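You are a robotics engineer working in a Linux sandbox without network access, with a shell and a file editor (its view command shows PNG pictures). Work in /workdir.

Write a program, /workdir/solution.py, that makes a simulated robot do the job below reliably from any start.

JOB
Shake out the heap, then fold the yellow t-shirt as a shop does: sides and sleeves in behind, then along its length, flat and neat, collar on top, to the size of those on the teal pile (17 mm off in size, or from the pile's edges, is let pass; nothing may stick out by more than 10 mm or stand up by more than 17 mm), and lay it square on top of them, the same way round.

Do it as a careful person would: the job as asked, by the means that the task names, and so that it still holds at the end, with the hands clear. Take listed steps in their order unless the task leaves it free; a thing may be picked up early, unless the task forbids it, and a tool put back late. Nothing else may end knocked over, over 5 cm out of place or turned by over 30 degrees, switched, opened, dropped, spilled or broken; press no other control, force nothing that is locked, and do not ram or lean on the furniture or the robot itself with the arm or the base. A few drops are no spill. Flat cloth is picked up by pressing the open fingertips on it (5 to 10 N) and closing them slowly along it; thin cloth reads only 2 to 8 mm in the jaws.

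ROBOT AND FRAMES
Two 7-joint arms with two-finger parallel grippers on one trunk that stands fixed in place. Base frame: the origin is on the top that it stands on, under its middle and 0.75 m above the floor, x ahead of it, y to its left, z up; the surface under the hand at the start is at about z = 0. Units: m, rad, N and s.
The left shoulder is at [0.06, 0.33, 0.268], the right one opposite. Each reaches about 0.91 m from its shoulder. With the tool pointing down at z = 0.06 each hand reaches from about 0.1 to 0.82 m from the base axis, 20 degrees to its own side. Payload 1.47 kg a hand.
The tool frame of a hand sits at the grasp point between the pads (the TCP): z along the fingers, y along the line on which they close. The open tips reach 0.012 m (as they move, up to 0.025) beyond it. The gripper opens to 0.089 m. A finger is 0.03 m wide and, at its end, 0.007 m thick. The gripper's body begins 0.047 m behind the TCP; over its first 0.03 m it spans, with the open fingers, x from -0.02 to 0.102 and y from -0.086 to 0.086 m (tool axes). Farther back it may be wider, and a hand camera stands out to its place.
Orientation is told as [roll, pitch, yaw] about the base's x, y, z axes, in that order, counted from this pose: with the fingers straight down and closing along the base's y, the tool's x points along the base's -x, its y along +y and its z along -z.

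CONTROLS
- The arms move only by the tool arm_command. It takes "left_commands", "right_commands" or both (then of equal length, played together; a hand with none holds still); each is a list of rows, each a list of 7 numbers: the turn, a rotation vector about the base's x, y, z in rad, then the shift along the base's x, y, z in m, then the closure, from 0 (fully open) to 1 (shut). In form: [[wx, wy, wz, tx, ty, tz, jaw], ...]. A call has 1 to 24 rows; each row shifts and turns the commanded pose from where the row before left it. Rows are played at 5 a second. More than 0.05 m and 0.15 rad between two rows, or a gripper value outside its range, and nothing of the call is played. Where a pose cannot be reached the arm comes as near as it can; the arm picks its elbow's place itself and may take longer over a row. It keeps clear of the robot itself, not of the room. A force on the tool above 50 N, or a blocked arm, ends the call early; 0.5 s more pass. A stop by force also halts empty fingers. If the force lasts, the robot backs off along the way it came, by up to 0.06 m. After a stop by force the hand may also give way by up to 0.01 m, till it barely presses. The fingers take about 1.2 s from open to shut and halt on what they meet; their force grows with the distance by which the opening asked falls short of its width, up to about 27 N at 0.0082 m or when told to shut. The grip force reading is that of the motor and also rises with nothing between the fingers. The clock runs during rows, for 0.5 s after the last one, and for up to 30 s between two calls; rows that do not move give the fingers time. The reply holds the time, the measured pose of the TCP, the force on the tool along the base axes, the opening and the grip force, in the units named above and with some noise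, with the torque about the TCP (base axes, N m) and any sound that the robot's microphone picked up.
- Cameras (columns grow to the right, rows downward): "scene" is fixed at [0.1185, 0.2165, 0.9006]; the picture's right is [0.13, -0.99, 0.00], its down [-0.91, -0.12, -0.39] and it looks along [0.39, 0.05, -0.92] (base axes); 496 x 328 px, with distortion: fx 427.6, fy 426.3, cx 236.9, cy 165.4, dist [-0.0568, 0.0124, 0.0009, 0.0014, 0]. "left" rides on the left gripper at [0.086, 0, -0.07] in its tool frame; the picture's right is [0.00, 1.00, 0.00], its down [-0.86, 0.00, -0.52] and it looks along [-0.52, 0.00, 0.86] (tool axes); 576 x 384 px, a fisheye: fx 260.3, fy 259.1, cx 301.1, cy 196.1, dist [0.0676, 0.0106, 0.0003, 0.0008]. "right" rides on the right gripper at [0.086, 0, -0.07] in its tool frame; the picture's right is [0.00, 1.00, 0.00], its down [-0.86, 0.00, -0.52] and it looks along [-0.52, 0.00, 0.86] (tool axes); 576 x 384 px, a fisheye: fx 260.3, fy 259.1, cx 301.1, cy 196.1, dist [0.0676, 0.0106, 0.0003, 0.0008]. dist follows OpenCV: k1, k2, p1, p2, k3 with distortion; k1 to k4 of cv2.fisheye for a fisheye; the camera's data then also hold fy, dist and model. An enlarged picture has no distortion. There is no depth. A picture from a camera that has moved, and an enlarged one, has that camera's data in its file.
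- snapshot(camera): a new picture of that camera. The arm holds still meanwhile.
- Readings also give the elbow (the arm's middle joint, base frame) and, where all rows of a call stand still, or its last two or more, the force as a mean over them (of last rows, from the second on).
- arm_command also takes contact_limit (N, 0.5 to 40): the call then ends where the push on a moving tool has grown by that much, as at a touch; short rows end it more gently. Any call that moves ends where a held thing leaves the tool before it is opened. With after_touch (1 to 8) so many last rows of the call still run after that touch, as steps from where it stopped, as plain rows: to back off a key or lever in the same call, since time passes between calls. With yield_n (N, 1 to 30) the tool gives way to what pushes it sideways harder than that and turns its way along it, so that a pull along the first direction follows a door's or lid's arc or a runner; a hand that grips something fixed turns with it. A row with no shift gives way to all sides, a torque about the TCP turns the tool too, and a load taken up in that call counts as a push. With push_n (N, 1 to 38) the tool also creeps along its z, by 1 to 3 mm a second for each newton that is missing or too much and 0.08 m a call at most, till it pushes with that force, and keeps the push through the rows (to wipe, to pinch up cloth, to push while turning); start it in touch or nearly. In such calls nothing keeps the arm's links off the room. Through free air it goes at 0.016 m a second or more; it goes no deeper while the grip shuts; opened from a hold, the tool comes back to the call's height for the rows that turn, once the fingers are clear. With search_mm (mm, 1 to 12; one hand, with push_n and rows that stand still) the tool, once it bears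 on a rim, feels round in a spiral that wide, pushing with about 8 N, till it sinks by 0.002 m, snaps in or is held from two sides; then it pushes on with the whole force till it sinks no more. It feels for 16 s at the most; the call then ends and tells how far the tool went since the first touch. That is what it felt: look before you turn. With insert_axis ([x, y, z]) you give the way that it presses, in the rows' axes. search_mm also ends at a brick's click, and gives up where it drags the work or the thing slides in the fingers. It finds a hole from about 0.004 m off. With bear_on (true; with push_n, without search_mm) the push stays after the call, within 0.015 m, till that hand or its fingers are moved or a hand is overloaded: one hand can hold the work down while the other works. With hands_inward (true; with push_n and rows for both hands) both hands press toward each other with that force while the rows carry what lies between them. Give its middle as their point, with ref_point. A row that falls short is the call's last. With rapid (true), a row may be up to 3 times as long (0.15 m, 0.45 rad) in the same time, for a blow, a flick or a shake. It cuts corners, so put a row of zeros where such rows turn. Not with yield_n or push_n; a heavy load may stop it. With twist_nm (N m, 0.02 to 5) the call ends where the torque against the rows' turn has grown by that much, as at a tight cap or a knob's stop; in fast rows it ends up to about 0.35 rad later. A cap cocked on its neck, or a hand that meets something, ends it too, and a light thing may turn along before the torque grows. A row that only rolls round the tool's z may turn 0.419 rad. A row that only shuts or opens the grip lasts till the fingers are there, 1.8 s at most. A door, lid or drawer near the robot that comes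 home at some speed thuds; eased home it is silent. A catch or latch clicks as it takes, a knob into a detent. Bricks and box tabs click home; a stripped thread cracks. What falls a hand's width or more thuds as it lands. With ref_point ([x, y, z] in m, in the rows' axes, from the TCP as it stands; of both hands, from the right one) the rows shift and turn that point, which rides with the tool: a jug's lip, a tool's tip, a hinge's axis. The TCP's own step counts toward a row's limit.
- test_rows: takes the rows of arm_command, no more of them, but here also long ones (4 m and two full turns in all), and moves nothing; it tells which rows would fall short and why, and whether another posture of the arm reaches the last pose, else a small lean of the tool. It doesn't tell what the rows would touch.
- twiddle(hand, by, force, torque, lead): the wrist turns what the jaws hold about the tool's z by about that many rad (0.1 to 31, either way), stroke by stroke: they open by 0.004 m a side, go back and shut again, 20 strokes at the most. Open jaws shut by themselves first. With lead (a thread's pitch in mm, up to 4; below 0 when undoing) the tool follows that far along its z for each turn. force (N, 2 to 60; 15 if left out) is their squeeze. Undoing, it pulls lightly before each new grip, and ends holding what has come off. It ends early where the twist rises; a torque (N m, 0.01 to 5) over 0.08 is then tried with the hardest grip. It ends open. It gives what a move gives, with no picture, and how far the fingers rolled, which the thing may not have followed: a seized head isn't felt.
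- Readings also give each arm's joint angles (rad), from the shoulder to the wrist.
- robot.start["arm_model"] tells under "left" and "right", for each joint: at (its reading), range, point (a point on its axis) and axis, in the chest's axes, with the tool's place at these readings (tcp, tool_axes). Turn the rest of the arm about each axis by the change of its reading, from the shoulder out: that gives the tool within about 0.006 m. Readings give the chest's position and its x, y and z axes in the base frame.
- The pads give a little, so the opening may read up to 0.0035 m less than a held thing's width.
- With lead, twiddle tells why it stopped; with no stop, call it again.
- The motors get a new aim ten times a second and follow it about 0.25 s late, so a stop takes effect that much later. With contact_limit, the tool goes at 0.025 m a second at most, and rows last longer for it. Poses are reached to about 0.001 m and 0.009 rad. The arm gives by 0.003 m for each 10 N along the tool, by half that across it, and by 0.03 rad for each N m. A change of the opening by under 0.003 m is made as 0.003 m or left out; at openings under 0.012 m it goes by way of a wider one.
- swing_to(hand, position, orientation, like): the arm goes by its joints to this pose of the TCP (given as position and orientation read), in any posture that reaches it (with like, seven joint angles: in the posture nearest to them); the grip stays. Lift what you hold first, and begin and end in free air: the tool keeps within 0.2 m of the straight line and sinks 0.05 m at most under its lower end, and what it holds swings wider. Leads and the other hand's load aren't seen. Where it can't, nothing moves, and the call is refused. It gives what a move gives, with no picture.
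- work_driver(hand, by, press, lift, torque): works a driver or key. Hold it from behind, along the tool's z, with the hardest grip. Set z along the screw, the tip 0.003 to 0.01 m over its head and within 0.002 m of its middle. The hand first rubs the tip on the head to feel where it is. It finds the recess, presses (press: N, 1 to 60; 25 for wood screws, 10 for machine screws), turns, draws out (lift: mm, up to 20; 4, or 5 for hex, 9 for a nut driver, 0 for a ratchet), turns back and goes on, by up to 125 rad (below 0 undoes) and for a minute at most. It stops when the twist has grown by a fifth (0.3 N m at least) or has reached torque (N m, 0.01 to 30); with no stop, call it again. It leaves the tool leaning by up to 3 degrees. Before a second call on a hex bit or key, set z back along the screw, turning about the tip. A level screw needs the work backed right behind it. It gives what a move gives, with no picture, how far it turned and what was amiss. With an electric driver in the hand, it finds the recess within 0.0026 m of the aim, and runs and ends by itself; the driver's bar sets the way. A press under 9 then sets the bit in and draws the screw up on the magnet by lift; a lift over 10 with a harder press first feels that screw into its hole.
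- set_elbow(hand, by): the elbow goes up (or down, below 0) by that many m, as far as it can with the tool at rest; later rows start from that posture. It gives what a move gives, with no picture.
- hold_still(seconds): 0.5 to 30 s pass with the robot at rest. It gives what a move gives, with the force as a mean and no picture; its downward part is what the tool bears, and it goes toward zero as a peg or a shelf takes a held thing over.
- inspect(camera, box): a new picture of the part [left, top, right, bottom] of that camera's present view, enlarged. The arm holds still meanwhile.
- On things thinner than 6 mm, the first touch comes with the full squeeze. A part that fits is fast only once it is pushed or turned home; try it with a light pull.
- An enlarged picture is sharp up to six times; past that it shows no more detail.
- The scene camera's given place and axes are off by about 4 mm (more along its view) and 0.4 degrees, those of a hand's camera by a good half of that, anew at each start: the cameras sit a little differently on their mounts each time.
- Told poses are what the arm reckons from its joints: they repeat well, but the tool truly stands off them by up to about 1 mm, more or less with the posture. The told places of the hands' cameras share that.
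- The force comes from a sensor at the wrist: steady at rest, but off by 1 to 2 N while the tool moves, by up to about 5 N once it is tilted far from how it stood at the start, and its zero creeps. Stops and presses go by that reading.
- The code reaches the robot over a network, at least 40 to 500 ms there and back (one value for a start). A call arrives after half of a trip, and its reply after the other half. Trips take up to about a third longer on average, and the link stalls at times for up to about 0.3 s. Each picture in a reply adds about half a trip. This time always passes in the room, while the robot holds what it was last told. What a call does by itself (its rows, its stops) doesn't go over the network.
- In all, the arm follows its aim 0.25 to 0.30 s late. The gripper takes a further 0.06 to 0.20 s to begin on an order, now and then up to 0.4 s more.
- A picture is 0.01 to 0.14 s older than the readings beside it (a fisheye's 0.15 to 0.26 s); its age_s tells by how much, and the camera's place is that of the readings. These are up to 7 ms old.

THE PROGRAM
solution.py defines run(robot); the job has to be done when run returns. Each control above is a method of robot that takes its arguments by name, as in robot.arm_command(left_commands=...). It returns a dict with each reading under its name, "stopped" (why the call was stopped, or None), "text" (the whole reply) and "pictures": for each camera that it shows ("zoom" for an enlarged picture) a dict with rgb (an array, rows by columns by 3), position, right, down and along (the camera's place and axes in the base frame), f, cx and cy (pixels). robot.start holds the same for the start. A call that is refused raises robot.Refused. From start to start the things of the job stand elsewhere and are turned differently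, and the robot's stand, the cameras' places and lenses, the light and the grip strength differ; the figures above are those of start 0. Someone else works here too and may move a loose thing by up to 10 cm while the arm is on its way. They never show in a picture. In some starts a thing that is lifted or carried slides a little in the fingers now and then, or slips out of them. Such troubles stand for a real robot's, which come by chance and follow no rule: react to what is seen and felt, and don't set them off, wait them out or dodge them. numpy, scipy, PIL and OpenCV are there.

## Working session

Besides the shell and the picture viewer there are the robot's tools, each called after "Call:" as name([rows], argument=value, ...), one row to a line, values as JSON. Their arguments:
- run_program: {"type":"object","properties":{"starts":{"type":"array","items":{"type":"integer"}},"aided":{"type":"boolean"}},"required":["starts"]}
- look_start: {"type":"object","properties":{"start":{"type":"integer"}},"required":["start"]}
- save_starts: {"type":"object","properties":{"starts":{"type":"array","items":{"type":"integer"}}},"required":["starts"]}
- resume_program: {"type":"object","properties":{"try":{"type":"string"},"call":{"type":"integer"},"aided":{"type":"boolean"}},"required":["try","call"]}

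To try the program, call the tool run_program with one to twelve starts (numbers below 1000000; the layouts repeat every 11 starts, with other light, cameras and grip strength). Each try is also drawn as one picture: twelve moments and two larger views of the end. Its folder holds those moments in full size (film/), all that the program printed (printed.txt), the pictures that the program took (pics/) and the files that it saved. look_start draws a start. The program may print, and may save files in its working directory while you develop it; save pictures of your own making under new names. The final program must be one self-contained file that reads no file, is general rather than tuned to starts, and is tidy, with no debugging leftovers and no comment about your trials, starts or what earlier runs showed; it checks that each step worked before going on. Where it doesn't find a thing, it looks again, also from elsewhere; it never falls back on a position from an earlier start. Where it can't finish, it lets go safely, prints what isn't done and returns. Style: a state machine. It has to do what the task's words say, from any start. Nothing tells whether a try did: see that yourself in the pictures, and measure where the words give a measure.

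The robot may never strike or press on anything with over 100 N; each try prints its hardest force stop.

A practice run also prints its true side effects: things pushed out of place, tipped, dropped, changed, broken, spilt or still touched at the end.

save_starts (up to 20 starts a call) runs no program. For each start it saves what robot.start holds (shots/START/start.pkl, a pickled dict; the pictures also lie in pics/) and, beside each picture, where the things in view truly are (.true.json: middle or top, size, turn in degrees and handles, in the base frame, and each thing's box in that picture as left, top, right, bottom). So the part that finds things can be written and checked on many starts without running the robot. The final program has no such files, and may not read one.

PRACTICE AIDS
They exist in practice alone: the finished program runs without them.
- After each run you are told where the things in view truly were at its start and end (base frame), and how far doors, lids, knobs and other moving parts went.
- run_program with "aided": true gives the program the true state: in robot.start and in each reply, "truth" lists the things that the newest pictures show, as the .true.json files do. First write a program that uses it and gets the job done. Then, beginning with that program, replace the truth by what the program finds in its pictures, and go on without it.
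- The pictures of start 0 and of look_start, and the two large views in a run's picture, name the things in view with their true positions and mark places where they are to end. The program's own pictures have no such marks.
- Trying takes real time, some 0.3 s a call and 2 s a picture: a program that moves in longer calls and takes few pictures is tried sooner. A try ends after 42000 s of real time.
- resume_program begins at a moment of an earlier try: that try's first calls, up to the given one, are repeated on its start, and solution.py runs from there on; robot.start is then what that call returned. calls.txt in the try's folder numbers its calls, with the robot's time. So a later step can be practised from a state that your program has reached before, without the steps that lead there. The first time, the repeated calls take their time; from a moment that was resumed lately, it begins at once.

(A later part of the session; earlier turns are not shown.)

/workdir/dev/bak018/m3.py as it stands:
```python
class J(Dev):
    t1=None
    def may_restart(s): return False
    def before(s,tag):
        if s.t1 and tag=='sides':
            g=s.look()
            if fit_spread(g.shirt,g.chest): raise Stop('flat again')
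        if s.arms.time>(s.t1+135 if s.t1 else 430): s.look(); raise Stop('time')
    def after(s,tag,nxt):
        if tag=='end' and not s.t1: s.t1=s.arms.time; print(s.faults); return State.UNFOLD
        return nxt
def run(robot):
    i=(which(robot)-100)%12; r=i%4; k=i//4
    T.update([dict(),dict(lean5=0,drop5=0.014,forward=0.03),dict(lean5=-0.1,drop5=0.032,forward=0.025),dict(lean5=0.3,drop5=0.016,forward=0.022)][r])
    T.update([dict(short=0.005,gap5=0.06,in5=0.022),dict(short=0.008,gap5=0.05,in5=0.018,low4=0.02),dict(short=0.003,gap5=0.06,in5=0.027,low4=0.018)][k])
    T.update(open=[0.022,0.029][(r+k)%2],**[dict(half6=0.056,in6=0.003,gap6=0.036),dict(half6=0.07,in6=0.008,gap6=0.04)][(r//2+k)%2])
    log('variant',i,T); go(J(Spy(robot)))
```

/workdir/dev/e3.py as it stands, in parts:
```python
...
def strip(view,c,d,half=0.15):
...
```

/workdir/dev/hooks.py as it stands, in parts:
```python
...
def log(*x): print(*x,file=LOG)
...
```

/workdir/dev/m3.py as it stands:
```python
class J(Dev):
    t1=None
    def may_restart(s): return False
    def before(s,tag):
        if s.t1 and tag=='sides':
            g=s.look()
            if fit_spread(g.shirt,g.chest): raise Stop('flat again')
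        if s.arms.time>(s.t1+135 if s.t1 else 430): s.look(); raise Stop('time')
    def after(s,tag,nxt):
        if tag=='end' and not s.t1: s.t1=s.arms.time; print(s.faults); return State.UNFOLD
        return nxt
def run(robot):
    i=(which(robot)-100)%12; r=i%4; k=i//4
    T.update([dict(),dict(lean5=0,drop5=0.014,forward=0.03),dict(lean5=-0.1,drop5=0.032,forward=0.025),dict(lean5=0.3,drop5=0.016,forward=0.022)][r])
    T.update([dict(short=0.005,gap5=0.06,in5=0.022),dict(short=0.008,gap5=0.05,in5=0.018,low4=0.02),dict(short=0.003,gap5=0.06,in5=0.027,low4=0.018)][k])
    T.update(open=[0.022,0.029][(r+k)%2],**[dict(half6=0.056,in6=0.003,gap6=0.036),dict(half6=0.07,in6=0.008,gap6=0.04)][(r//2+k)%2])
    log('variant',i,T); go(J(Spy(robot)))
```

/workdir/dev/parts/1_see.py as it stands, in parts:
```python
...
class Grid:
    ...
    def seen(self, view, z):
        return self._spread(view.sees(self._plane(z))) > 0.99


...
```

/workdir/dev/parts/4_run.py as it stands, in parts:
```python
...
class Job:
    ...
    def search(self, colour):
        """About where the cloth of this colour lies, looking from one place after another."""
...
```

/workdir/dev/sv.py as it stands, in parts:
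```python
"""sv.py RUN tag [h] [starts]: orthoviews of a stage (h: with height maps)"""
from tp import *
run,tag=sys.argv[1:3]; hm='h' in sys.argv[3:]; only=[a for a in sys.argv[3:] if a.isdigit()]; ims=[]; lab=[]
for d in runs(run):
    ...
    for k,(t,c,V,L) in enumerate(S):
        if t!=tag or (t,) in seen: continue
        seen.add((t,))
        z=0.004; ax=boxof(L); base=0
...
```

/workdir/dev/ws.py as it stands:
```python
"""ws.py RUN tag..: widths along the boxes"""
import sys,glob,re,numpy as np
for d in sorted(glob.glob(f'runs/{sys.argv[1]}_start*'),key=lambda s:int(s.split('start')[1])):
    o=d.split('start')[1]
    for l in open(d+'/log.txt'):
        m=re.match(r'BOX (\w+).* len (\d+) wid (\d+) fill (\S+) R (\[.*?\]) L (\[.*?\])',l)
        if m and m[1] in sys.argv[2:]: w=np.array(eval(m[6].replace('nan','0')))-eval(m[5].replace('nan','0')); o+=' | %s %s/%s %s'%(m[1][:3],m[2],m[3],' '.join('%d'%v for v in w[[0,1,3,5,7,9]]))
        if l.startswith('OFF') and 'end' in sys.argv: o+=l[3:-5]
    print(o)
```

Call:
run_program(starts=[100,101,102,103,104,105,106,107,108,109,110,111], aided=true)

```text
start 100: the program ran to its end; ended at 236 s after 153 calls; force stops 0; side effects: none; picture: runs/021_start100/film.png
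truly, at the start (base frame, m): yellow t-shirt middle [0.497, 0.276, 0.032], its own corners (two of the hem, then the upper outer ends) [[0.491, 0.355, 0.001], [0.501, 0.283, 0.001], [0.4, 0.224, 0.001], [0.573, 0.333, 0.001]], the middle of its top edge [0.477, 0.192, 0.005], 21% lying open; letter e tile middle [0.575, 0.241, 0.626], turned -90.0 degrees; letter m tile middle [0.575, 0.29, 0.626], turned -90.0 degrees; folded teal t-shirt middle [0.2, 0.133, 0.031], turned -78.0 degrees; letter tray middle [0.625, 0.29, 0.614], turned -90.0 degrees; folded teal t-shirt middle [0.206, 0.139, 0.01], turned -78.0 degrees
truly, at the end (base frame, m): yellow t-shirt middle [0.169, 0.122, 0.056], its own corners (two of the hem, then the upper outer ends) [[0.214, 0.176, 0.043], [0.27, 0.087, 0.048], [0.23, 0.135, 0.043], [0.222, 0.116, 0.074]], the middle of its top edge [0.271, 0.139, 0.043], 27% lying open; folded teal t-shirt middle [0.2, 0.133, 0.031], turned -78.0 degrees; folded teal t-shirt middle [0.206, 0.139, 0.01], turned -78.0 degrees; green tea towel middle [0.338, -0.809, 0.021], its own corners [[0.424, -0.912, 0.007], [0.305, -0.827, 0.001], [0.236, -0.726, 0.035], [0.451, -0.847, 0.018]], 19% lying open; letter e tile middle [0.575, 0.241, 0.626], turned -90.0 degrees
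Not done: its size is off by 19 mm; it is off the pile's edges by 27 mm; a part sticks out by 15 mm

start 101: the program ran to its end; ended at 294 s after 183 calls; force stops 0; side effects: none; picture: runs/021_start101/film.png
truly, at the start (base frame, m): yellow t-shirt middle [0.495, 0.302, 0.032], its own corners (two of the hem, then the upper outer ends) [[0.503, 0.38, 0.001], [0.499, 0.308, 0.001], [0.389, 0.269, 0.001], [0.58, 0.343, 0.001]], the middle of its top edge [0.459, 0.223, 0.005], 21% lying open; folded teal t-shirt middle [0.206, 0.067, 0.031], turned -76.0 degrees; folded teal t-shirt middle [0.212, 0.07, 0.01], turned -76.0 degrees; letter tray middle [0.625, 0.29, 0.614], turned -90.0 degrees
truly, at the end (base frame, m): yellow t-shirt middle [0.193, 0.026, 0.048], its own corners (two of the hem, then the upper outer ends) [[0.25, -0.07, 0.012], [0.199, -0.121, 0.008], [0.219, 0.079, 0.043], [0.22, 0.039, 0.06]], the middle of its top edge [0.292, 0.096, 0.043], 35% lying open; folded teal t-shirt middle [0.206, 0.067, 0.031], turned -76.0 degrees; folded teal t-shirt middle [0.212, 0.07, 0.01], turned -76.0 degrees; green tea towel middle [0.338, -0.809, 0.021], its own corners [[0.424, -0.912, 0.007], [0.305, -0.827, 0.001], [0.236, -0.726, 0.035], [0.451, -0.847, 0.018]], 19% lying open
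Not done: its size is off by 75 mm; it is off the pile's edges by 92 mm; a part sticks out by 21 mm; a part stands up by 35 mm

start 102: the program ran to its end; ended at 262 s after 157 calls; force stops 0; side effects: none; picture: runs/021_start102/film.png
truly, at the start (base frame, m): yellow t-shirt middle [0.467, 0.27, 0.032], its own corners (two of the hem, then the upper outer ends) [[0.433, 0.342, 0.001], [0.468, 0.277, 0.001], [0.393, 0.187, 0.001], [0.518, 0.349, 0.001]], the middle of its top edge [0.477, 0.183, 0.005], 20% lying open; folded teal t-shirt middle [0.21, 0.049, 0.031], turned -60.0 degrees; folded teal t-shirt middle [0.214, 0.046, 0.01], turned -60.0 degrees
truly, at the end (base frame, m): yellow t-shirt middle [0.203, 0.045, 0.054], its own corners (two of the hem, then the upper outer ends) [[0.25, 0.101, 0.055], [0.33, 0.024, 0.051], [0.306, 0.053, 0.055], [0.24, 0.076, 0.054]], the middle of its top edge [0.287, 0.112, 0.044], 30% lying open; folded teal t-shirt middle [0.21, 0.049, 0.031], turned -60.0 degrees; folded teal t-shirt middle [0.214, 0.046, 0.01], turned -60.0 degrees; green tea towel middle [0.338, -0.809, 0.021], its own corners [[0.424, -0.912, 0.007], [0.305, -0.827, 0.001], [0.236, -0.726, 0.035], [0.451, -0.847, 0.018]], 19% lying open
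Not done: its size is off by 28 mm; it is off the pile's edges by 18 mm

start 103: the program ran to its end; ended at 251 s after 161 calls; force stops 0; side effects: none; picture: runs/021_start103/film.png
truly, at the start (base frame, m): yellow t-shirt middle [0.501, 0.291, 0.032], its own corners (two of the hem, then the upper outer ends) [[0.516, 0.369, 0.001], [0.506, 0.296, 0.001], [0.394, 0.267, 0.001], [0.589, 0.325, 0.001]], the middle of its top edge [0.459, 0.215, 0.005], 21% lying open; letter e tile middle [0.575, 0.388, 0.626], turned -90.0 degrees; folded teal t-shirt middle [0.235, 0.075, 0.031], turned -57.0 degrees; folded teal t-shirt middle [0.238, 0.073, 0.01], turned -57.0 degrees; letter a tile middle [0.575, 0.339, 0.626], turned -90.0 degrees; letter m tile middle [0.575, 0.29, 0.626], turned -90.0 degrees; letter tray middle [0.625, 0.29, 0.614], turned -90.0 degrees
truly, at the end (base frame, m): yellow t-shirt middle [0.232, 0.093, 0.056], its own corners (two of the hem, then the upper outer ends) [[0.279, 0.143, 0.045], [0.173, 0.053, 0.046], [0.25, 0.119, 0.054], [0.293, 0.086, 0.055]], the middle of its top edge [0.338, 0.15, 0.005], 29% lying open; folded teal t-shirt middle [0.235, 0.075, 0.031], turned -56.0 degrees; folded teal t-shirt middle [0.238, 0.073, 0.01], turned -57.0 degrees; green tea towel middle [0.338, -0.809, 0.021], its own corners [[0.424, -0.912, 0.007], [0.305, -0.827, 0.001], [0.236, -0.726, 0.035], [0.451, -0.847, 0.018]], 19% lying open
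Not done: it is off the pile's edges by 19 mm; a part stands up by 19 mm

start 104: the program ran to its end; ended at 294 s after 152 calls; force stops 0; side effects: none; picture: runs/021_start104/film.png
truly, at the start (base frame, m): yellow t-shirt middle [0.502, 0.26, 0.032], its own corners (two of the hem, then the upper outer ends) [[0.527, 0.335, 0.001], [0.507, 0.265, 0.001], [0.392, 0.251, 0.001], [0.593, 0.282, 0.001]], the middle of its top edge [0.449, 0.191, 0.005], 20% lying open; folded teal t-shirt middle [0.228, 0.081, 0.031], turned -90.0 degrees; folded teal t-shirt middle [0.233, 0.08, 0.01], turned -90.0 degrees
truly, at the end (base frame, m): yellow t-shirt middle [0.206, 0.083, 0.054], its own corners (two of the hem, then the upper outer ends) [[0.313, 0.118, 0.056], [0.316, 0.01, 0.055], [0.262, 0.083, 0.051], [0.242, 0.066, 0.064]], the middle of its top edge [0.309, 0.098, 0.049], 28% lying open; folded teal t-shirt middle [0.228, 0.081, 0.031], turned -90.0 degrees; folded teal t-shirt middle [0.233, 0.08, 0.01], turned -90.0 degrees
Not done: its size is off by 20 mm; a part stands up by 23 mm

start 105: the program ran to its end; ended at 241 s after 161 calls; force stops 0; side effects: none; picture: runs/021_start105/film.png
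truly, at the start (base frame, m): yellow t-shirt middle [0.441, 0.341, 0.032], its own corners (two of the hem, then the upper outer ends) [[0.449, 0.42, 0.001], [0.445, 0.347, 0.001], [0.335, 0.308, 0.001], [0.525, 0.383, 0.001]], the middle of its top edge [0.405, 0.262, 0.005], 21% lying open; cookie stamp block middle [0.575, 0.07, 0.632], turned -90.0 degrees; folded teal t-shirt middle [0.199, 0.102, 0.031], turned -101.0 degrees; folded teal t-shirt middle [0.203, 0.093, 0.01], turned -101.0 degrees
truly, at the end (base frame, m): yellow t-shirt middle [0.189, 0.104, 0.056], its own corners (two of the hem, then the upper outer ends) [[0.264, 0.108, 0.053], [0.24, 0.052, 0.046], [0.204, 0.137, 0.056], [0.245, 0.045, 0.067]], the middle of its top edge [0.253, 0.089, 0.043], 26% lying open; folded teal t-shirt middle [0.199, 0.102, 0.031], turned -101.0 degrees; folded teal t-shirt middle [0.203, 0.093, 0.01], turned -101.0 degrees
The shirt lies folded on the pile.

start 106: the program ran to its end; ended at 230 s after 149 calls; force stops 0; side effects: none; picture: runs/021_start106/film.png
truly, at the start (base frame, m): yellow t-shirt middle [0.52, 0.322, 0.032], its own corners (two of the hem, then the upper outer ends) [[0.505, 0.4, 0.001], [0.522, 0.329, 0.001], [0.428, 0.261, 0.001], [0.589, 0.387, 0.001]], the middle of its top edge [0.508, 0.236, 0.005], 20% lying open; folded teal t-shirt middle [0.214, 0.094, 0.031], turned -76.0 degrees; letter v tile middle [0.575, 0.192, 0.626], turned -90.0 degrees; folded teal t-shirt middle [0.219, 0.098, 0.01], turned -76.0 degrees; letter tray middle [0.625, 0.29, 0.614], turned -90.0 degrees
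truly, at the end (base frame, m): yellow t-shirt middle [0.181, 0.082, 0.055], its own corners (two of the hem, then the upper outer ends) [[0.257, 0.159, 0.043], [0.285, 0.037, 0.055], [0.237, 0.091, 0.051], [0.221, 0.057, 0.062]], the middle of its top edge [0.288, 0.118, 0.043], 28% lying open; folded teal t-shirt middle [0.214, 0.094, 0.031], turned -76.0 degrees; folded teal t-shirt middle [0.219, 0.098, 0.01], turned -76.0 degrees; letter v tile middle [0.575, 0.192, 0.626], turned -90.0 degrees; green tea towel middle [0.338, -0.809, 0.021], its own corners [[0.424, -0.912, 0.007], [0.305, -0.827, 0.001], [0.236, -0.726, 0.035], [0.451, -0.847, 0.018]], 19% lying open
Not done: its size is off by 21 mm; it is off the pile's edges by 23 mm; a part stands up by 17 mm

start 107: the program ran to its end; ended at 293 s after 162 calls; force stops 0; side effects: none; picture: runs/021_start107/film.png
truly, at the start (base frame, m): yellow t-shirt middle [0.46, 0.289, 0.032], its own corners (two of the hem, then the upper outer ends) [[0.453, 0.368, 0.001], [0.464, 0.296, 0.001], [0.363, 0.237, 0.001], [0.536, 0.346, 0.001]], the middle of its top edge [0.44, 0.205, 0.005], 21% lying open; folded teal t-shirt middle [0.2, 0.062, 0.031], turned -76.0 degrees; folded teal t-shirt middle [0.206, 0.066, 0.01], turned -76.0 degrees
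truly, at the end (base frame, m): yellow t-shirt middle [0.238, 0.092, 0.049], its own corners (two of the hem, then the upper outer ends) [[0.248, 0.104, 0.05], [0.156, 0.056, 0.043], [0.274, 0.099, 0.045], [0.327, 0.072, 0.038]], the middle of its top edge [0.37, 0.123, 0.002], 33% lying open; folded teal t-shirt middle [0.2, 0.062, 0.031], turned -76.0 degrees; folded teal t-shirt middle [0.206, 0.066, 0.01], turned -76.0 degrees; green tea towel middle [0.338, -0.809, 0.021], its own corners [[0.424, -0.912, 0.007], [0.305, -0.827, 0.001], [0.236, -0.726, 0.035], [0.451, -0.847, 0.018]], 19% lying open
Not done: its size is off by 18 mm; it is off the pile's edges by 53 mm; a part stands up by 19 mm; its front does not lie on top the right way round

start 108: the program ran to its end; ended at 271 s after 152 calls; force stops 0; side effects: none; picture: runs/021_start108/film.png
truly, at the start (base frame, m): yellow t-shirt middle [0.498, 0.285, 0.032], its own corners (two of the hem, then the upper outer ends) [[0.499, 0.364, 0.001], [0.502, 0.291, 0.001], [0.396, 0.242, 0.001], [0.578, 0.334, 0.001]], the middle of its top edge [0.47, 0.202, 0.005], 20% lying open; folded teal t-shirt middle [0.229, 0.044, 0.031], turned -79.0 degrees; folded teal t-shirt middle [0.235, 0.049, 0.01], turned -79.0 degrees
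truly, at the end (base frame, m): yellow t-shirt middle [0.208, 0.037, 0.059], its own corners (two of the hem, then the upper outer ends) [[0.247, 0.083, 0.043], [0.248, -0.016, 0.043], [0.25, 0.061, 0.057], [0.268, 0.006, 0.073]], the middle of its top edge [0.322, 0.071, 0.043], 26% lying open; folded teal t-shirt middle [0.229, 0.044, 0.031], turned -79.0 degrees; folded teal t-shirt middle [0.235, 0.049, 0.01], turned -79.0 degrees; green tea towel middle [0.339, -0.809, 0.021], its own corners [[0.424, -0.912, 0.007], [0.305, -0.827, 0.001], [0.237, -0.726, 0.035], [0.452, -0.847, 0.018]], 19% lying open
Not done: a part sticks out by 12 mm

start 109: the program ran to its end; ended at 309 s after 154 calls; force stops 0; side effects: none; picture: runs/021_start109/film.png
truly, at the start (base frame, m): yellow t-shirt middle [0.51, 0.271, 0.032], its own corners (two of the hem, then the upper outer ends) [[0.51, 0.35, 0.001], [0.514, 0.277, 0.001], [0.409, 0.226, 0.001], [0.59, 0.322, 0.001]], the middle of its top edge [0.483, 0.188, 0.005], 21% lying open; folded teal t-shirt middle [0.258, 0.041, 0.031], turned -121.0 degrees; letter v tile middle [0.575, 0.192, 0.626], turned -90.0 degrees; letter e tile middle [0.575, 0.388, 0.626], turned -90.0 degrees; cookie stamp block middle [0.625, 0.02, 0.632], turned -90.0 degrees; folded teal t-shirt middle [0.258, 0.042, 0.01], turned -121.0 degrees; letter e tile middle [0.575, 0.241, 0.626], turned -90.0 degrees; letter a tile middle [0.575, 0.339, 0.626], turned -90.0 degrees; letter k tile middle [0.625, 0.388, 0.626], turned 90.0 degrees; letter m tile middle [0.575, 0.29, 0.626], turned -90.0 degrees; letter o tile middle [0.625, 0.339, 0.626], turned -90.0 degrees; letter tray middle [0.625, 0.29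, 0.614], turned -90.0 degrees
truly, at the end (base frame, m): yellow t-shirt middle [0.284, 0.017, 0.05], its own corners (two of the hem, then the upper outer ends) [[0.339, 0.027, 0.046], [0.289, -0.031, 0.046], [0.313, 0.028, 0.059], [0.318, -0.068, 0.049]], the middle of its top edge [0.368, -0.078, 0.002], 31% lying open; folded teal t-shirt middle [0.258, 0.041, 0.031], turned -121.0 degrees; folded teal t-shirt middle [0.258, 0.042, 0.01], turned -121.0 degrees; letter v tile middle [0.575, 0.192, 0.626], turned -90.0 degrees; letter e tile middle [0.575, 0.241, 0.626], turned -90.0 degrees
Not done: it is off the pile's edges by 34 mm; a part sticks out by 11 mm

start 110: the program ran to its end; ended at 305 s after 201 calls; force stops 0; side effects: none; picture: runs/021_start110/film.png
truly, at the start (base frame, m): yellow t-shirt middle [0.442, 0.291, 0.032], its own corners (two of the hem, then the upper outer ends) [[0.461, 0.368, 0.001], [0.447, 0.297, 0.001], [0.333, 0.273, 0.001], [0.532, 0.321, 0.001]], the middle of its top edge [0.396, 0.218, 0.005], 21% lying open; folded teal t-shirt middle [0.214, 0.06, 0.031], turned -91.0 degrees; folded teal t-shirt middle [0.218, 0.058, 0.01], turned -91.0 degrees
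truly, at the end (base frame, m): yellow t-shirt middle [0.186, 0.063, 0.058], its own corners (two of the hem, then the upper outer ends) [[0.265, 0.097, 0.043], [0.251, 0.008, 0.047], [0.236, 0.073, 0.049], [0.259, 0.034, 0.057]], the middle of its top edge [0.301, 0.072, 0.043], 28% lying open; folded teal t-shirt middle [0.214, 0.06, 0.031], turned -91.0 degrees; folded teal t-shirt middle [0.218, 0.058, 0.01], turned -91.0 degrees
The shirt lies folded on the pile.

start 111: the program ran to its end; ended at 298 s after 157 calls; force stops 0; side effects: none; picture: runs/021_start111/film.png
truly, at the start (base frame, m): yellow t-shirt middle [0.497, 0.276, 0.032], its own corners (two of the hem, then the upper outer ends) [[0.49, 0.355, 0.001], [0.501, 0.283, 0.001], [0.4, 0.224, 0.001], [0.573, 0.334, 0.001]], the middle of its top edge [0.477, 0.192, 0.005], 21% lying open; folded teal t-shirt middle [0.2, 0.134, 0.031], turned -78.0 degrees; folded teal t-shirt middle [0.206, 0.139, 0.01], turned -78.0 degrees
truly, at the end (base frame, m): yellow t-shirt middle [0.243, 0.163, 0.052], its own corners (two of the hem, then the upper outer ends) [[0.313, 0.184, 0.042], [0.133, 0.215, 0.044], [0.272, 0.188, 0.055], [0.321, 0.119, 0.049]], the middle of its top edge [0.378, 0.185, 0.002], 29% lying open; folded teal t-shirt middle [0.2, 0.134, 0.031], turned -78.0 degrees; folded teal t-shirt middle [0.206, 0.139, 0.01], turned -78.0 degrees; green tea towel middle [0.339, -0.809, 0.021], its own corners [[0.424, -0.912, 0.007], [0.305, -0.827, 0.001], [0.237, -0.726, 0.035], [0.452, -0.847, 0.018]], 19% lying open
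Not done: it is off the pile's edges by 55 mm; a part stands up by 21 mm
```

```bash
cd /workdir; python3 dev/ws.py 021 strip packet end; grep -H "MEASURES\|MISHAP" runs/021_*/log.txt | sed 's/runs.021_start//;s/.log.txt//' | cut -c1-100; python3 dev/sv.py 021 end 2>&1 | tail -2
```

```text
100 | str 440/174 163 160 158 158 159 155 | end 232/222 40 162 179 194 217 201 [-27, -3] -4.1 | end 231/208 42 162 177 192 205 190 [-26, -3] -4.0
101 | str 438/180 160 165 174 177 176 168 | pac 229/205 162 182 186 196 203 185 | end 302/223 109 141 180 199 213 98 [-9, -35] 45.4
102 | str 440/177 146 148 163 168 169 164 | end 234/246 162 181 202 226 246 220 [-4, 0] 1.3 | end 236/218 139 177 197 209 205 191 [-4, -2] -1.7
103 | str 436/193 168 186 169 172 174 169 | pac 224/208 170 179 186 192 206 199 | end 226/197 163 187 194 191 195 157 [21, 7] -5.0
104 | str 444/175 153 156 162 170 170 163 | end 225/225 169 174 189 205 217 213 [-12, 3] 1.4 | end 224/204 169 173 187 199 194 192 [-13, 2] 1.0
105 | str 437/177 163 169 168 171 172 169 | pac 227/195 162 175 179 184 194 179 | end 217/194 151 195 189 184 184 178 [-9, 1] -1.5
106 | str 444/178 147 163 164 170 172 167 | end 225/219 175 184 191 204 218 197 [-24, -3] -1.6 | end 224/210 172 184 187 200 209 189 [-23, -4] -2.2
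107 | str 442/184 146 175 170 175 176 168 | pac 225/190 164 178 180 183 188 179 | end 246/197 111 176 189 186 191 156 [47, 15] -7.0
108 | str 436/173 166 159 162 164 167 161 | end 228/210 161 179 181 197 207 180 [-6, -3] -1.2 | end 228/204 163 179 180 196 195 174 [-5, -3] -0.5
109 | str 442/188 160 175 164 169 171 170 | pac 232/196 172 179 184 190 194 181 | end 225/202 163 190 188 200 178 162 [35, -6] -10.3
110 | str 439/174 146 150 162 168 166 162 | end 226/208 166 174 182 196 208 186 [-15, 2] 1.2 | end 225/200 167 173 182 196 193 183 [-14, 1] 0.4
111 | str 432/175 160 164 167 172 171 166 | pac 230/184 174 178 174 178 179 168 | end 230/193 131 180 190 184 182 119 [52, 10] -4.8
100:MEASURES [33, 28, -3, 18, 9]
100:MEASURES [19, 27, -3, 15, 10]
101:MEASURES [75, 92, 0, 21, 35]
102:MEASURES [57, 31, 0, 15, 8]
102:MEASURES [28, 18, 0, 8, 11]
103:MEASURES [7, 19, 0, 3, 19]
104:MEASURES [41, 21, 0, 15, 25]
104:MEASURES [20, 16, 0, 6, 23]
105:MEASURES [9, 12, 0, 6, 8]
106:MEASURES [30, 25, -3, 9, 16]
106:MEASURES [21, 23, 0, 9, 17]
107:MEASURES [18, 53, -2, 6, 19]
108:MEASURES [22, 16, 0, 13, 14]
108:MEASURES [15, 13, 0, 12, 14]
109:MEASURES [14, 34, -3, 11, 9]
110:MEASURES [21, 14, 0, 9, 9]
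110:MEASURES [12, 14, 0, 7, 9]
111:MEASURES [3, 55, -3, 5, 21]
```

View /workdir/view/a.png

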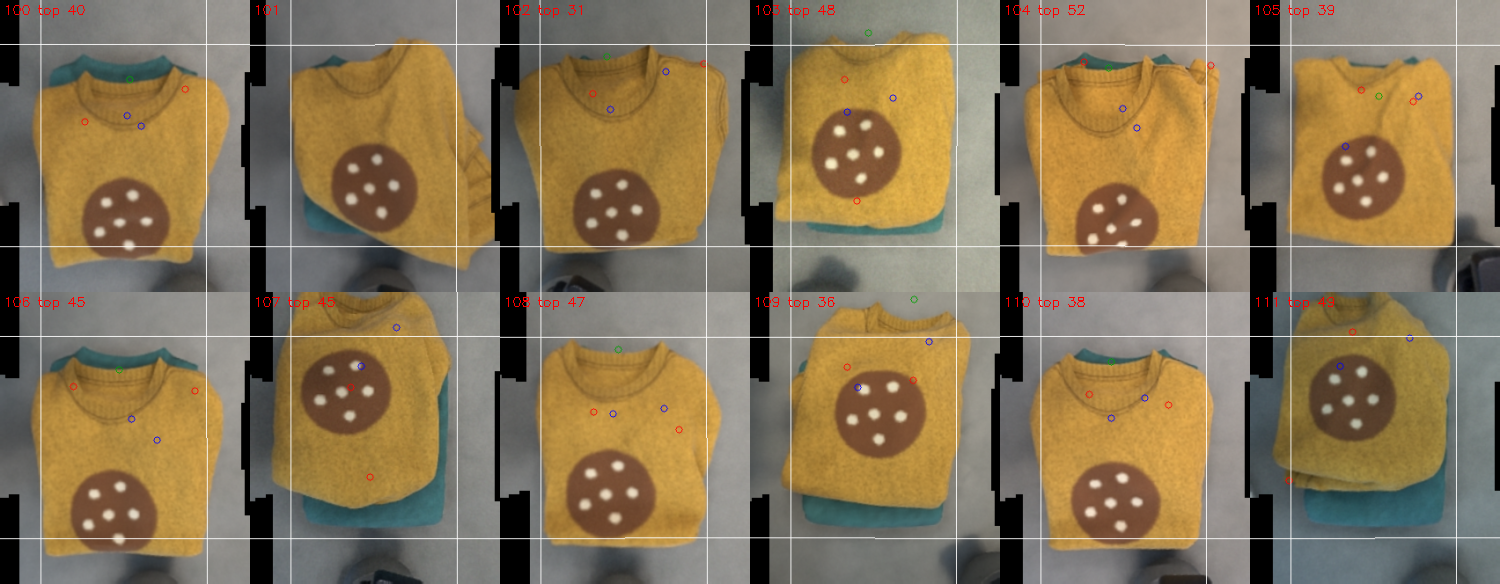

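```bash
cd /workdir; python3 - <<'E'
p='dev/sv.py'; s=open(p).read()
s=s.replace("""        if t!=tag or (t,) in seen: continue
        seen.add((t,))""","""        if t!=tag: continue
        seen.add(k)
        if len(seen)!=int(os.environ.get('K',1)): continue""").replace("from tp import *","from tp import *\nimport os")
open(p,'w').write(s)
E
K=2 python3 dev/sv.py 021 end h 2>&1 | tail -2; grep "TRUTH end" runs/021_start1{00,02,04,06,08,10}/log.txt | sed 's/.*start//;s/.log.txt.*top/ top/' | tr '\n' ';'; grep "BOX end" runs/021_start1{00,02,04,06,08,10}/log.txt | sed 's/.*start//;s/.log.txt.*fill//'
```

```text
100 top 0.082 open 0.28;100 top 0.081 open 0.27;102 top 0.073 open 0.33;102 top 0.079 open 0.3;104 top 0.094 open 0.29;104 top 0.095 open 0.28;106 top 0.087 open 0.28;106 top 0.087 open 0.28;108 top 0.089 open 0.27;108 top 0.088 open 0.26;110 top 0.08 open 0.28;110 top 0.08 open 0.28;100 0.75 R [36, -81, -87, -90, -93, -95, -102, -108, -113, -106, -83] L [76, 81, 84, 89, 93, 99, 106, 109, 108, 95, -36]
100 0.77 R [35, -81, -87, -88, -93, -95, -100, -103, -99, -98, -82] L [77, 81, 84, 89, 93, 97, 102, 102, 98, 92, -38]
102 0.80 R [-70, -87, -97, -102, -107, -115, -121, -122, -120, -111, -47] L [92, 94, 96, 100, 105, 111, 120, 124, 122, 109, -6]
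102 0.82 R [-51, -86, -95, -100, -102, -103, -106, -103, -109, -96, -50] L [88, 91, 93, 97, 101, 106, 105, 102, 109, 95, -2]
104 0.83 R [-82, -88, -91, -95, -98, -101, -104, -108, -113, -116, -103] L [87, 86, 90, 94, 99, 104, 108, 109, 108, 97, 64]
104 0.86 R [-81, -87, -90, -94, -96, -99, -100, -96, -99, -102, -81] L [88, 86, 90, 93, 97, 100, 101, 98, 97, 90, 59]
106 0.84 R [-86, -91, -94, -95, -98, -102, -106, -109, -107, -94, -56] L [89, 93, 93, 96, 98, 102, 107, 109, 106, 103, 70]
106 0.85 R [-83, -92, -94, -93, -96, -99, -103, -105, -100, -91, -61] L [89, 92, 93, 94, 97, 101, 103, 104, 99, 98, 71]
108 0.84 R [-76, -88, -93, -89, -95, -99, -105, -104, -95, -83, -48] L [85, 91, 91, 92, 94, 98, 102, 103, 99, 97, 76]
108 0.85 R [-78, -88, -92, -89, -94, -99, -104, -97, -92, -82, -49] L [85, 91, 91, 91, 93, 97, 100, 98, 96, 92, 78]
110 0.85 R [-81, -88, -88, -91, -94, -98, -102, -104, -102, -95, -59] L [85, 86, 88, 91, 95, 98, 103, 104, 99, 91, 67]
110 0.87 R [-82, -88, -89, -91, -93, -97, -99, -97, -97, -94, -59] L [85, 85, 88, 91, 95, 99, 101, 96, 95, 89, 69]
```

View /workdir/view/a.png

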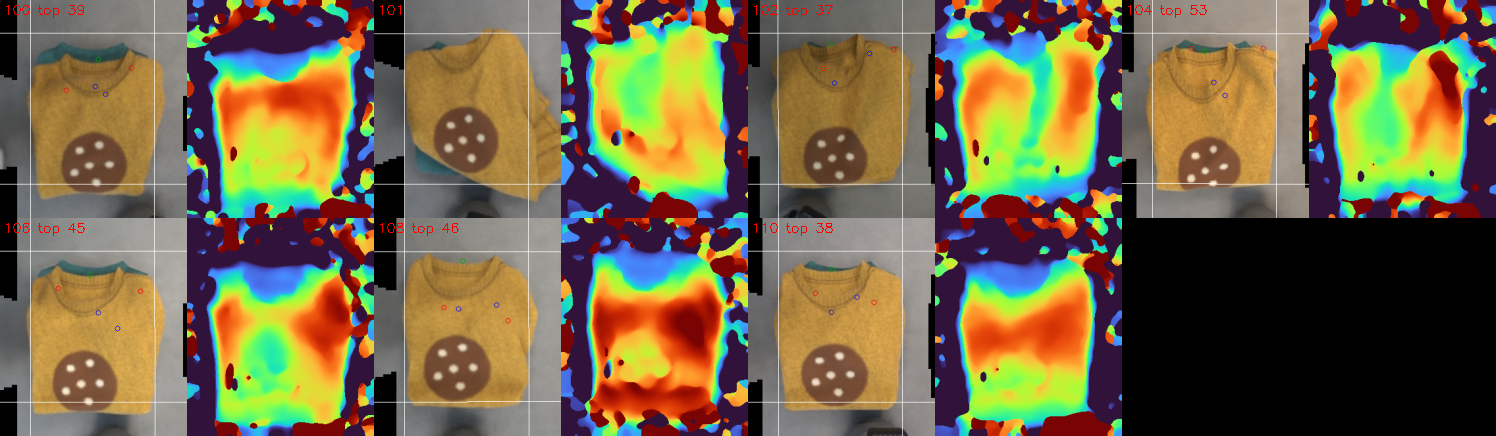

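```bash
cd /workdir; cat > dev/tops.py <<'E'
"""tops.py RUN..: strip width, truth top heights of strip / packet / end"""
import sys,glob,re,numpy as np
for run in sys.argv[1:]:
  o=[]
  for d in sorted(glob.glob(f'runs/{run}_start*'),key=lambda s:int(s.split('start')[1])):
    L=open(d+'/log.txt').read(); m=re.search(r'BOX strip.* R (\[.*?\]) L (\[.*?\])',L)
    if not m: continue
    w=np.array(eval(m[2].replace('nan','0')))-eval(m[1].replace('nan','0'))
    t=[re.search(r'TRUTH %s .* top (\S+)'%k,L) for k in('length','place','end')]
    o.append('%s w%d:%s'%(d.split('start')[1],w[5:9].mean(),'/'.join('%d'%(float(x[1])*1e3-b) if x else '-' for x,b in zip(t,(0,0,42)))))
  print(run,'  '.join(o))
E
python3 dev/tops.py 014 015 018 019 020 021; for n in 101 103 105 107 109 111; do grep " place arm_command" runs/021_start$n/log.txt | sed -e 's/.* g\(0\.[0-9]*\) r .* g\(0\.[0-9]*\) q.*/\1,\2/' | awk -F, '$1<0.05' | tr '\n' ' '; echo; done
```

```text
014 0 w178:-/-/55  1 w172:-/-/38  2 w176:-/-/34  3 w179:-/-/46  4 w174:-/-/36  5 w180:-/-/64  6 w177:-/-/38  7 w172:-/-/46  8 w177:-/-/47  9 w173:-/-/38  10 w179:-/-/42  11 w166:-/-/46
015 0 w175:-/-/49  2 w177:-/-/39  4 w177:-/-/43  5 w175:-/-/-  6 w181:-/-/47  7 w189:-/-/40  8 w187:-/-/35  9 w189:-/-/-  10 w180:-/-/42  11 w190:-/-/-
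018 100 w168:31/45/38  101 w158:29/41/37  102 w169:30/45/40  103 w157:30/40/35  104 w162:25/45/37  105 w168:27/46/41  106 w159:27/41/48  107 w170:26/47/48  108 w167:28/47/35  109 w161:29/41/38  110 w163:27/41/41  111 w160:27/40/37
019 100 w187:41/39/43  101 w182:28/41/59  102 w184:26/37/41  103 w183:27/43/55  104 w177:26/42/55  105 w179:28/42/43  106 w184:25/38/39  107 w182:27/39/41  108 w187:30/36/38  109 w181:28/38/-  110 w181:24/39/45  111 w186:32/39/41
020 100 w177:26/43/39  101 w168:26/45/36  102 w176:26/46/43  104 w163:25/37/39  105 w172:27/42/36  106 w168:31/48/42  107 w168:36/35/35  108 w176:28/45/43  109 w171:27/36/35  111 w180:37/51/46
021 100 w158:26/-/40  101 w176:33/45/35  102 w168:29/-/31  103 w173:28/39/48  104 w169:25/-/52  105 w171:25/36/39  106 w171:29/-/45  107 w174:26/44/45  108 w165:27/-/47  109 w170:29/38/36  110 w166:24/-/38  111 w171:26/37/49
0.0056,0.0073 0.0053,0.0059 0.0048,0.0056 0.0199,0.0204 
0.0095,0.0073 0.0084,0.0064 0.0081,0.0059 0.0199,0.0199 
0.0080,0.0080 0.0072,0.0068 0.0068,0.0064 0.0280,0.0284 
0.0104,0.0065 0.0088,0.0056 0.0079,0.0052 0.0144,0.0144 
0.0083,0.0075 0.0075,0.0065 0.0075,0.0065 0.0195,0.0203 
0.0097,0.0068 0.0076,0.0065 0.0076,0.0061 0.0137,0.0140 
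```

```bash
cd /workdir; python3 dev/sv.py 021 place h 2>&1 | tail -1
```

```text
(no output)
```

View /workdir/view/a.png

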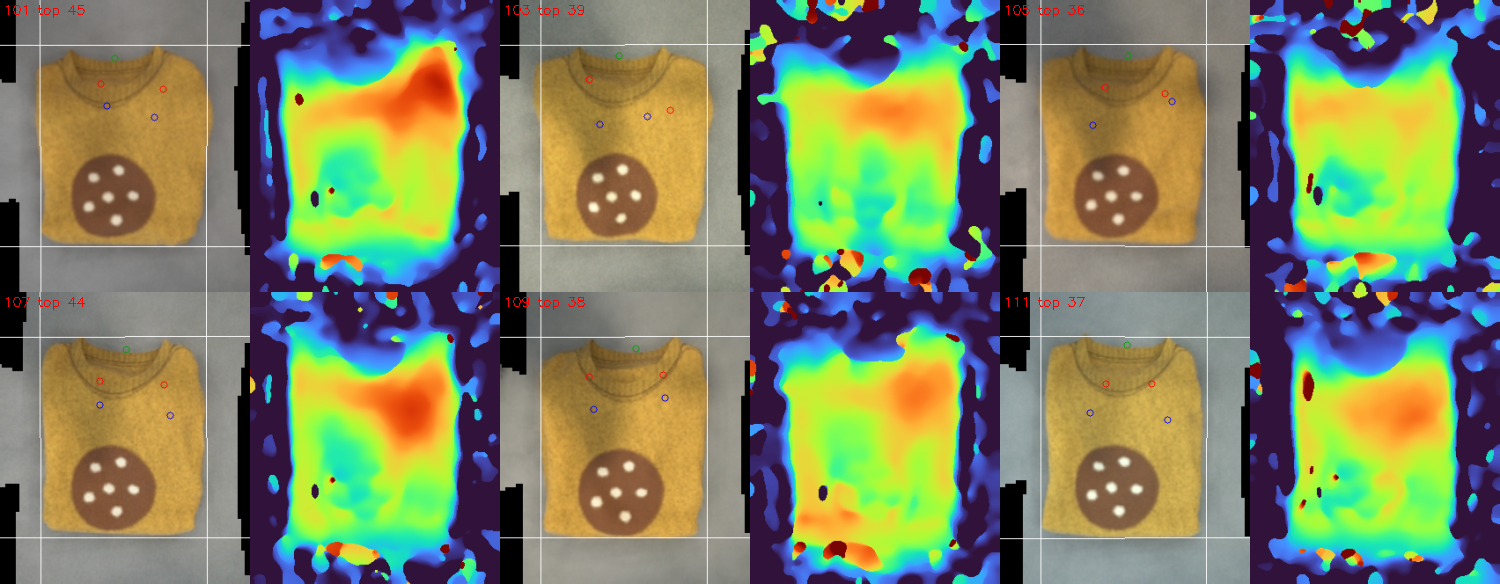

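```bash
cd /workdir; ls runs/021_start100/film | head -20; for n in 100 102 104 106 108 110; do grep " length arm_command" runs/021_start$n/log.txt | tail -4 | sed -e 's/\] length.*//;s/.*t=//' | tr '\n' ' '; echo "| $(grep -c . runs/021_start$n/calls.txt) $(tail -1 runs/021_start$n/calls.txt | cut -c1-60)"; done; cat dev/keep_m3.py dev/m3.py | grep -n "dict\|VAR" | cut -c1-220
```

```text
00_0s.png
01_19s.png
02_32s.png
03_48s.png
04_74s.png
05_93s.png
06_108s.png
07_127s.png
08_155s.png
09_183s.png
10_206s.png
11_236s.png
186.5 #122 192.0 #123 195.4 #124 198.2 #125 | 153 153 236.2 s arm_command
209.6 #126 214.4 #127 217.8 #128 220.8 #129 | 157 157 262.2 s swing_to
240.0 #122 242.0 #123 245.0 #124 248.2 #125 | 152 152 294.1 s arm_command
182.8 #117 188.1 #118 190.8 #119 193.6 #120 | 149 149 229.7 s swing_to
214.8 #121 220.2 #122 223.1 #123 226.2 #124 | 152 152 270.9 s arm_command
258.8 #171 264.1 #172 266.7 #173 269.6 #174 | 201 201 304.6 s arm_command
782:T = dict(open=0.022, a_less=0.0, hem_less=0.002, short=0.005, low4=0.012, gap5=0.06, in5=0.022, half5=0.066,
1247:TAGS=dict(find_pile='pile0',shake_out='shake',lay_flat='flat',fold_sides='sides',fold_length='length',place='place',inspect='end',unfold='unfold')
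1257:            b=fit_box(g.shirt,s.lies.up); boxlog(dict(length='strip',place='packet').get(spy.tag,spy.tag),b)
1286:    T.update([dict(),dict(lean5=0,drop5=0.014,forward=0.03),dict(lean5=-0.1,drop5=0.032,forward=0.025),dict(lean5=0.3,drop5=0.016,forward=0.022)][r])
1287:    T.update([dict(short=0.005,gap5=0.06,in5=0.022),dict(short=0.008,gap5=0.05,in5=0.018,low4=0.02),dict(short=0.003,gap5=0.06,in5=0.027,low4=0.018)][k])
1288:    T.update(open=[0.022,0.029][(r+k)%2],**[dict(half6=0.056,in6=0.003,gap6=0.036),dict(half6=0.07,in6=0.008,gap6=0.04)][(r//2+k)%2])
1303:    T.update([dict(),dict(lean5=0,drop5=0.014,forward=0.03),dict(lean5=-0.1,drop5=0.032,forward=0.025),dict(lean5=0.3,drop5=0.016,forward=0.022)][r])
1304:    T.update([dict(short=0.005,gap5=0.06,in5=0.022),dict(short=0.008,gap5=0.05,in5=0.018,low4=0.02),dict(short=0.003,gap5=0.06,in5=0.027,low4=0.018)][k])
1305:    T.update(open=[0.022,0.029][(r+k)%2],**[dict(half6=0.056,in6=0.003,gap6=0.036),dict(half6=0.07,in6=0.008,gap6=0.04)][(r//2+k)%2])
```

```bash
cd /workdir; for n in 100 102 104 106 108 110; do ls runs/021_start$n/film | sed 's/.*_//;s/s.png//' | tail -5 | tr '\n' ' '; echo; done; grep -h STATE runs/021_start110/log.txt | tr '\n' ' '; echo; for n in 101 103 105 107 109 111; do echo "$(grep " place arm_command" runs/021_start$n/log.txt | tail -4 | sed -e 's/\] place.*//;s/.*t=//;s/ #.*//' | tr '\n' ' ') | $(ls runs/021_start$n/film | sed 's/.*_//;s/s.png//' | tail -3 | tr '\n' ' ')"; done
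```

```text
127 155 183 206 236 
138 166 195 230 262 
153 182 215 256 294 
126 153 180 201 230 
136 163 194 234 271 
152 181 214 267 305 
STATE pile0 0 STATE shake 30 STATE flat 73 STATE sides 108 STATE shake 124 STATE flat 152 STATE sides 187 STATE length 221 STATE end 270 STATE end 290 
235.7 240.4 243.6 247.3  | 216 254 294 
215.1 220.1 223.8 227.5  | 190 224 251 
206.4 212.0 215.5 219.1  | 175 206 241 
253.4 258.4 262.2 265.3  | 215 253 293 
272.9 278.5 282.6 286.0  | 223 264 309 
259.1 264.8 268.7 271.9  | 224 265 298 
```

```bash
cd /workdir; python3 dev/ws.py 018 packet end | cut -c1-105; sed -n '/^def place/,/^def unfold/p' dev/bak018/3_job.py | head -16; grep -n "forward" dev/bak018/*.py | cut -c1-170; python3 dev/sv.py 018 end 2>&1 | tail -1
```

```text
100 | pac 231/199 173 178 177 185 197 181 | end 221/197 185 187 186 188 193 184 [3, 0] 3.1
101 | pac 227/188 141 165 169 178 185 179 | end 213/176 158 171 170 173 171 163 [12, -1] 0.2
102 | pac 225/221 171 181 188 204 218 196 | end 222/216 159 189 192 203 211 212 [17, 6] -1.6
103 | pac 222/196 151 160 165 179 193 193 | end 219/186 149 160 166 175 180 184 [25, 9] -3.4
104 | pac 217/183 161 164 171 178 181 171 | end 213/174 167 172 168 168 166 162 [8, 3] -0.4
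105 | pac 219/193 169 175 177 183 190 183 | end 209/187 156 186 183 183 179 170 [9, 7] -6.3
106 | pac 224/177 161 164 169 172 176 169 | end 233/289 45 141 287 262 206 136 [3, -50] -52.5
107 | pac 228/202 106 175 179 190 200 189 | end 217/192 169 176 178 181 186 179 [18, 11] -5.5
108 | pac 227/197 166 170 177 183 190 194 | end 219/189 179 179 180 185 185 185 [13, -1] -0.7
109 | pac 227/185 163 168 170 176 182 170 | end 221/183 175 177 176 177 177 162 [15, 2] -3.6
110 | pac 224/195 159 169 173 183 194 186 | end 202/182 171 177 172 176 176 176 [11, -1] 0.3
111 | pac 224/171 160 165 164 167 167 168 | end 206/169 161 168 162 163 161 159 [17, 0] 7.2
def place(hold, goal, hanging, top):
    """Hang the packet by its collar end and lay it, fold first, on a surface at this height."""
    start = hold.start
    hold.carry((start, -0.08, 0.14, 0.2), (start, -0.14, hanging + 0.04, 0.3),
               *[(goal, -hanging - 0.004, top + hanging + 0.032, 0)] * 2)
    hold.carry((goal, 0.006 - hanging, top + hanging + 0.007, 0), (goal, -0.1, top + 0.118, -0.1),
               (goal, -0.03, top + 0.032 + T['drop5'], 0.7 * T['lean5']),
               (goal, 0, top + T['drop5'] + 0.9 * hold.depth, T['lean5']))


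def unfold(hold, goal):
dev/bak018/2_move.py:256:            # The fingers swing forward as they shut, so the hand rises to keep the press even.
dev/bak018/2_move.py:281:    def release(self, forward=np.zeros(2)):
dev/bak018/2_move.py:288:        if norm(forward):
dev/bak018/2_move.py:289:            legs = [{hand: alter(at, gap=2 * norm(forward) * k, shift=np.r_[forward * k * (k > 0.5), 0.001 * row])
dev/bak018/3_job.py:10:         lean5=-0.2, drop5=0.016, forward=0.0, turn5=0.0, half6=0.058, in6=0.004, gap6=0.036)
dev/bak018/4_run.py:268:        self.arms.release(T['forward'] * square.up)
dev/bak018/m3.py:14:    T.update([dict(),dict(lean5=0,drop5=0.014,forward=0.03),dict(lean5=-0.1,drop5=0.032,forward=0.025),dict(lean5=0.3,drop5=0.016,forward=0.022)][r])
```

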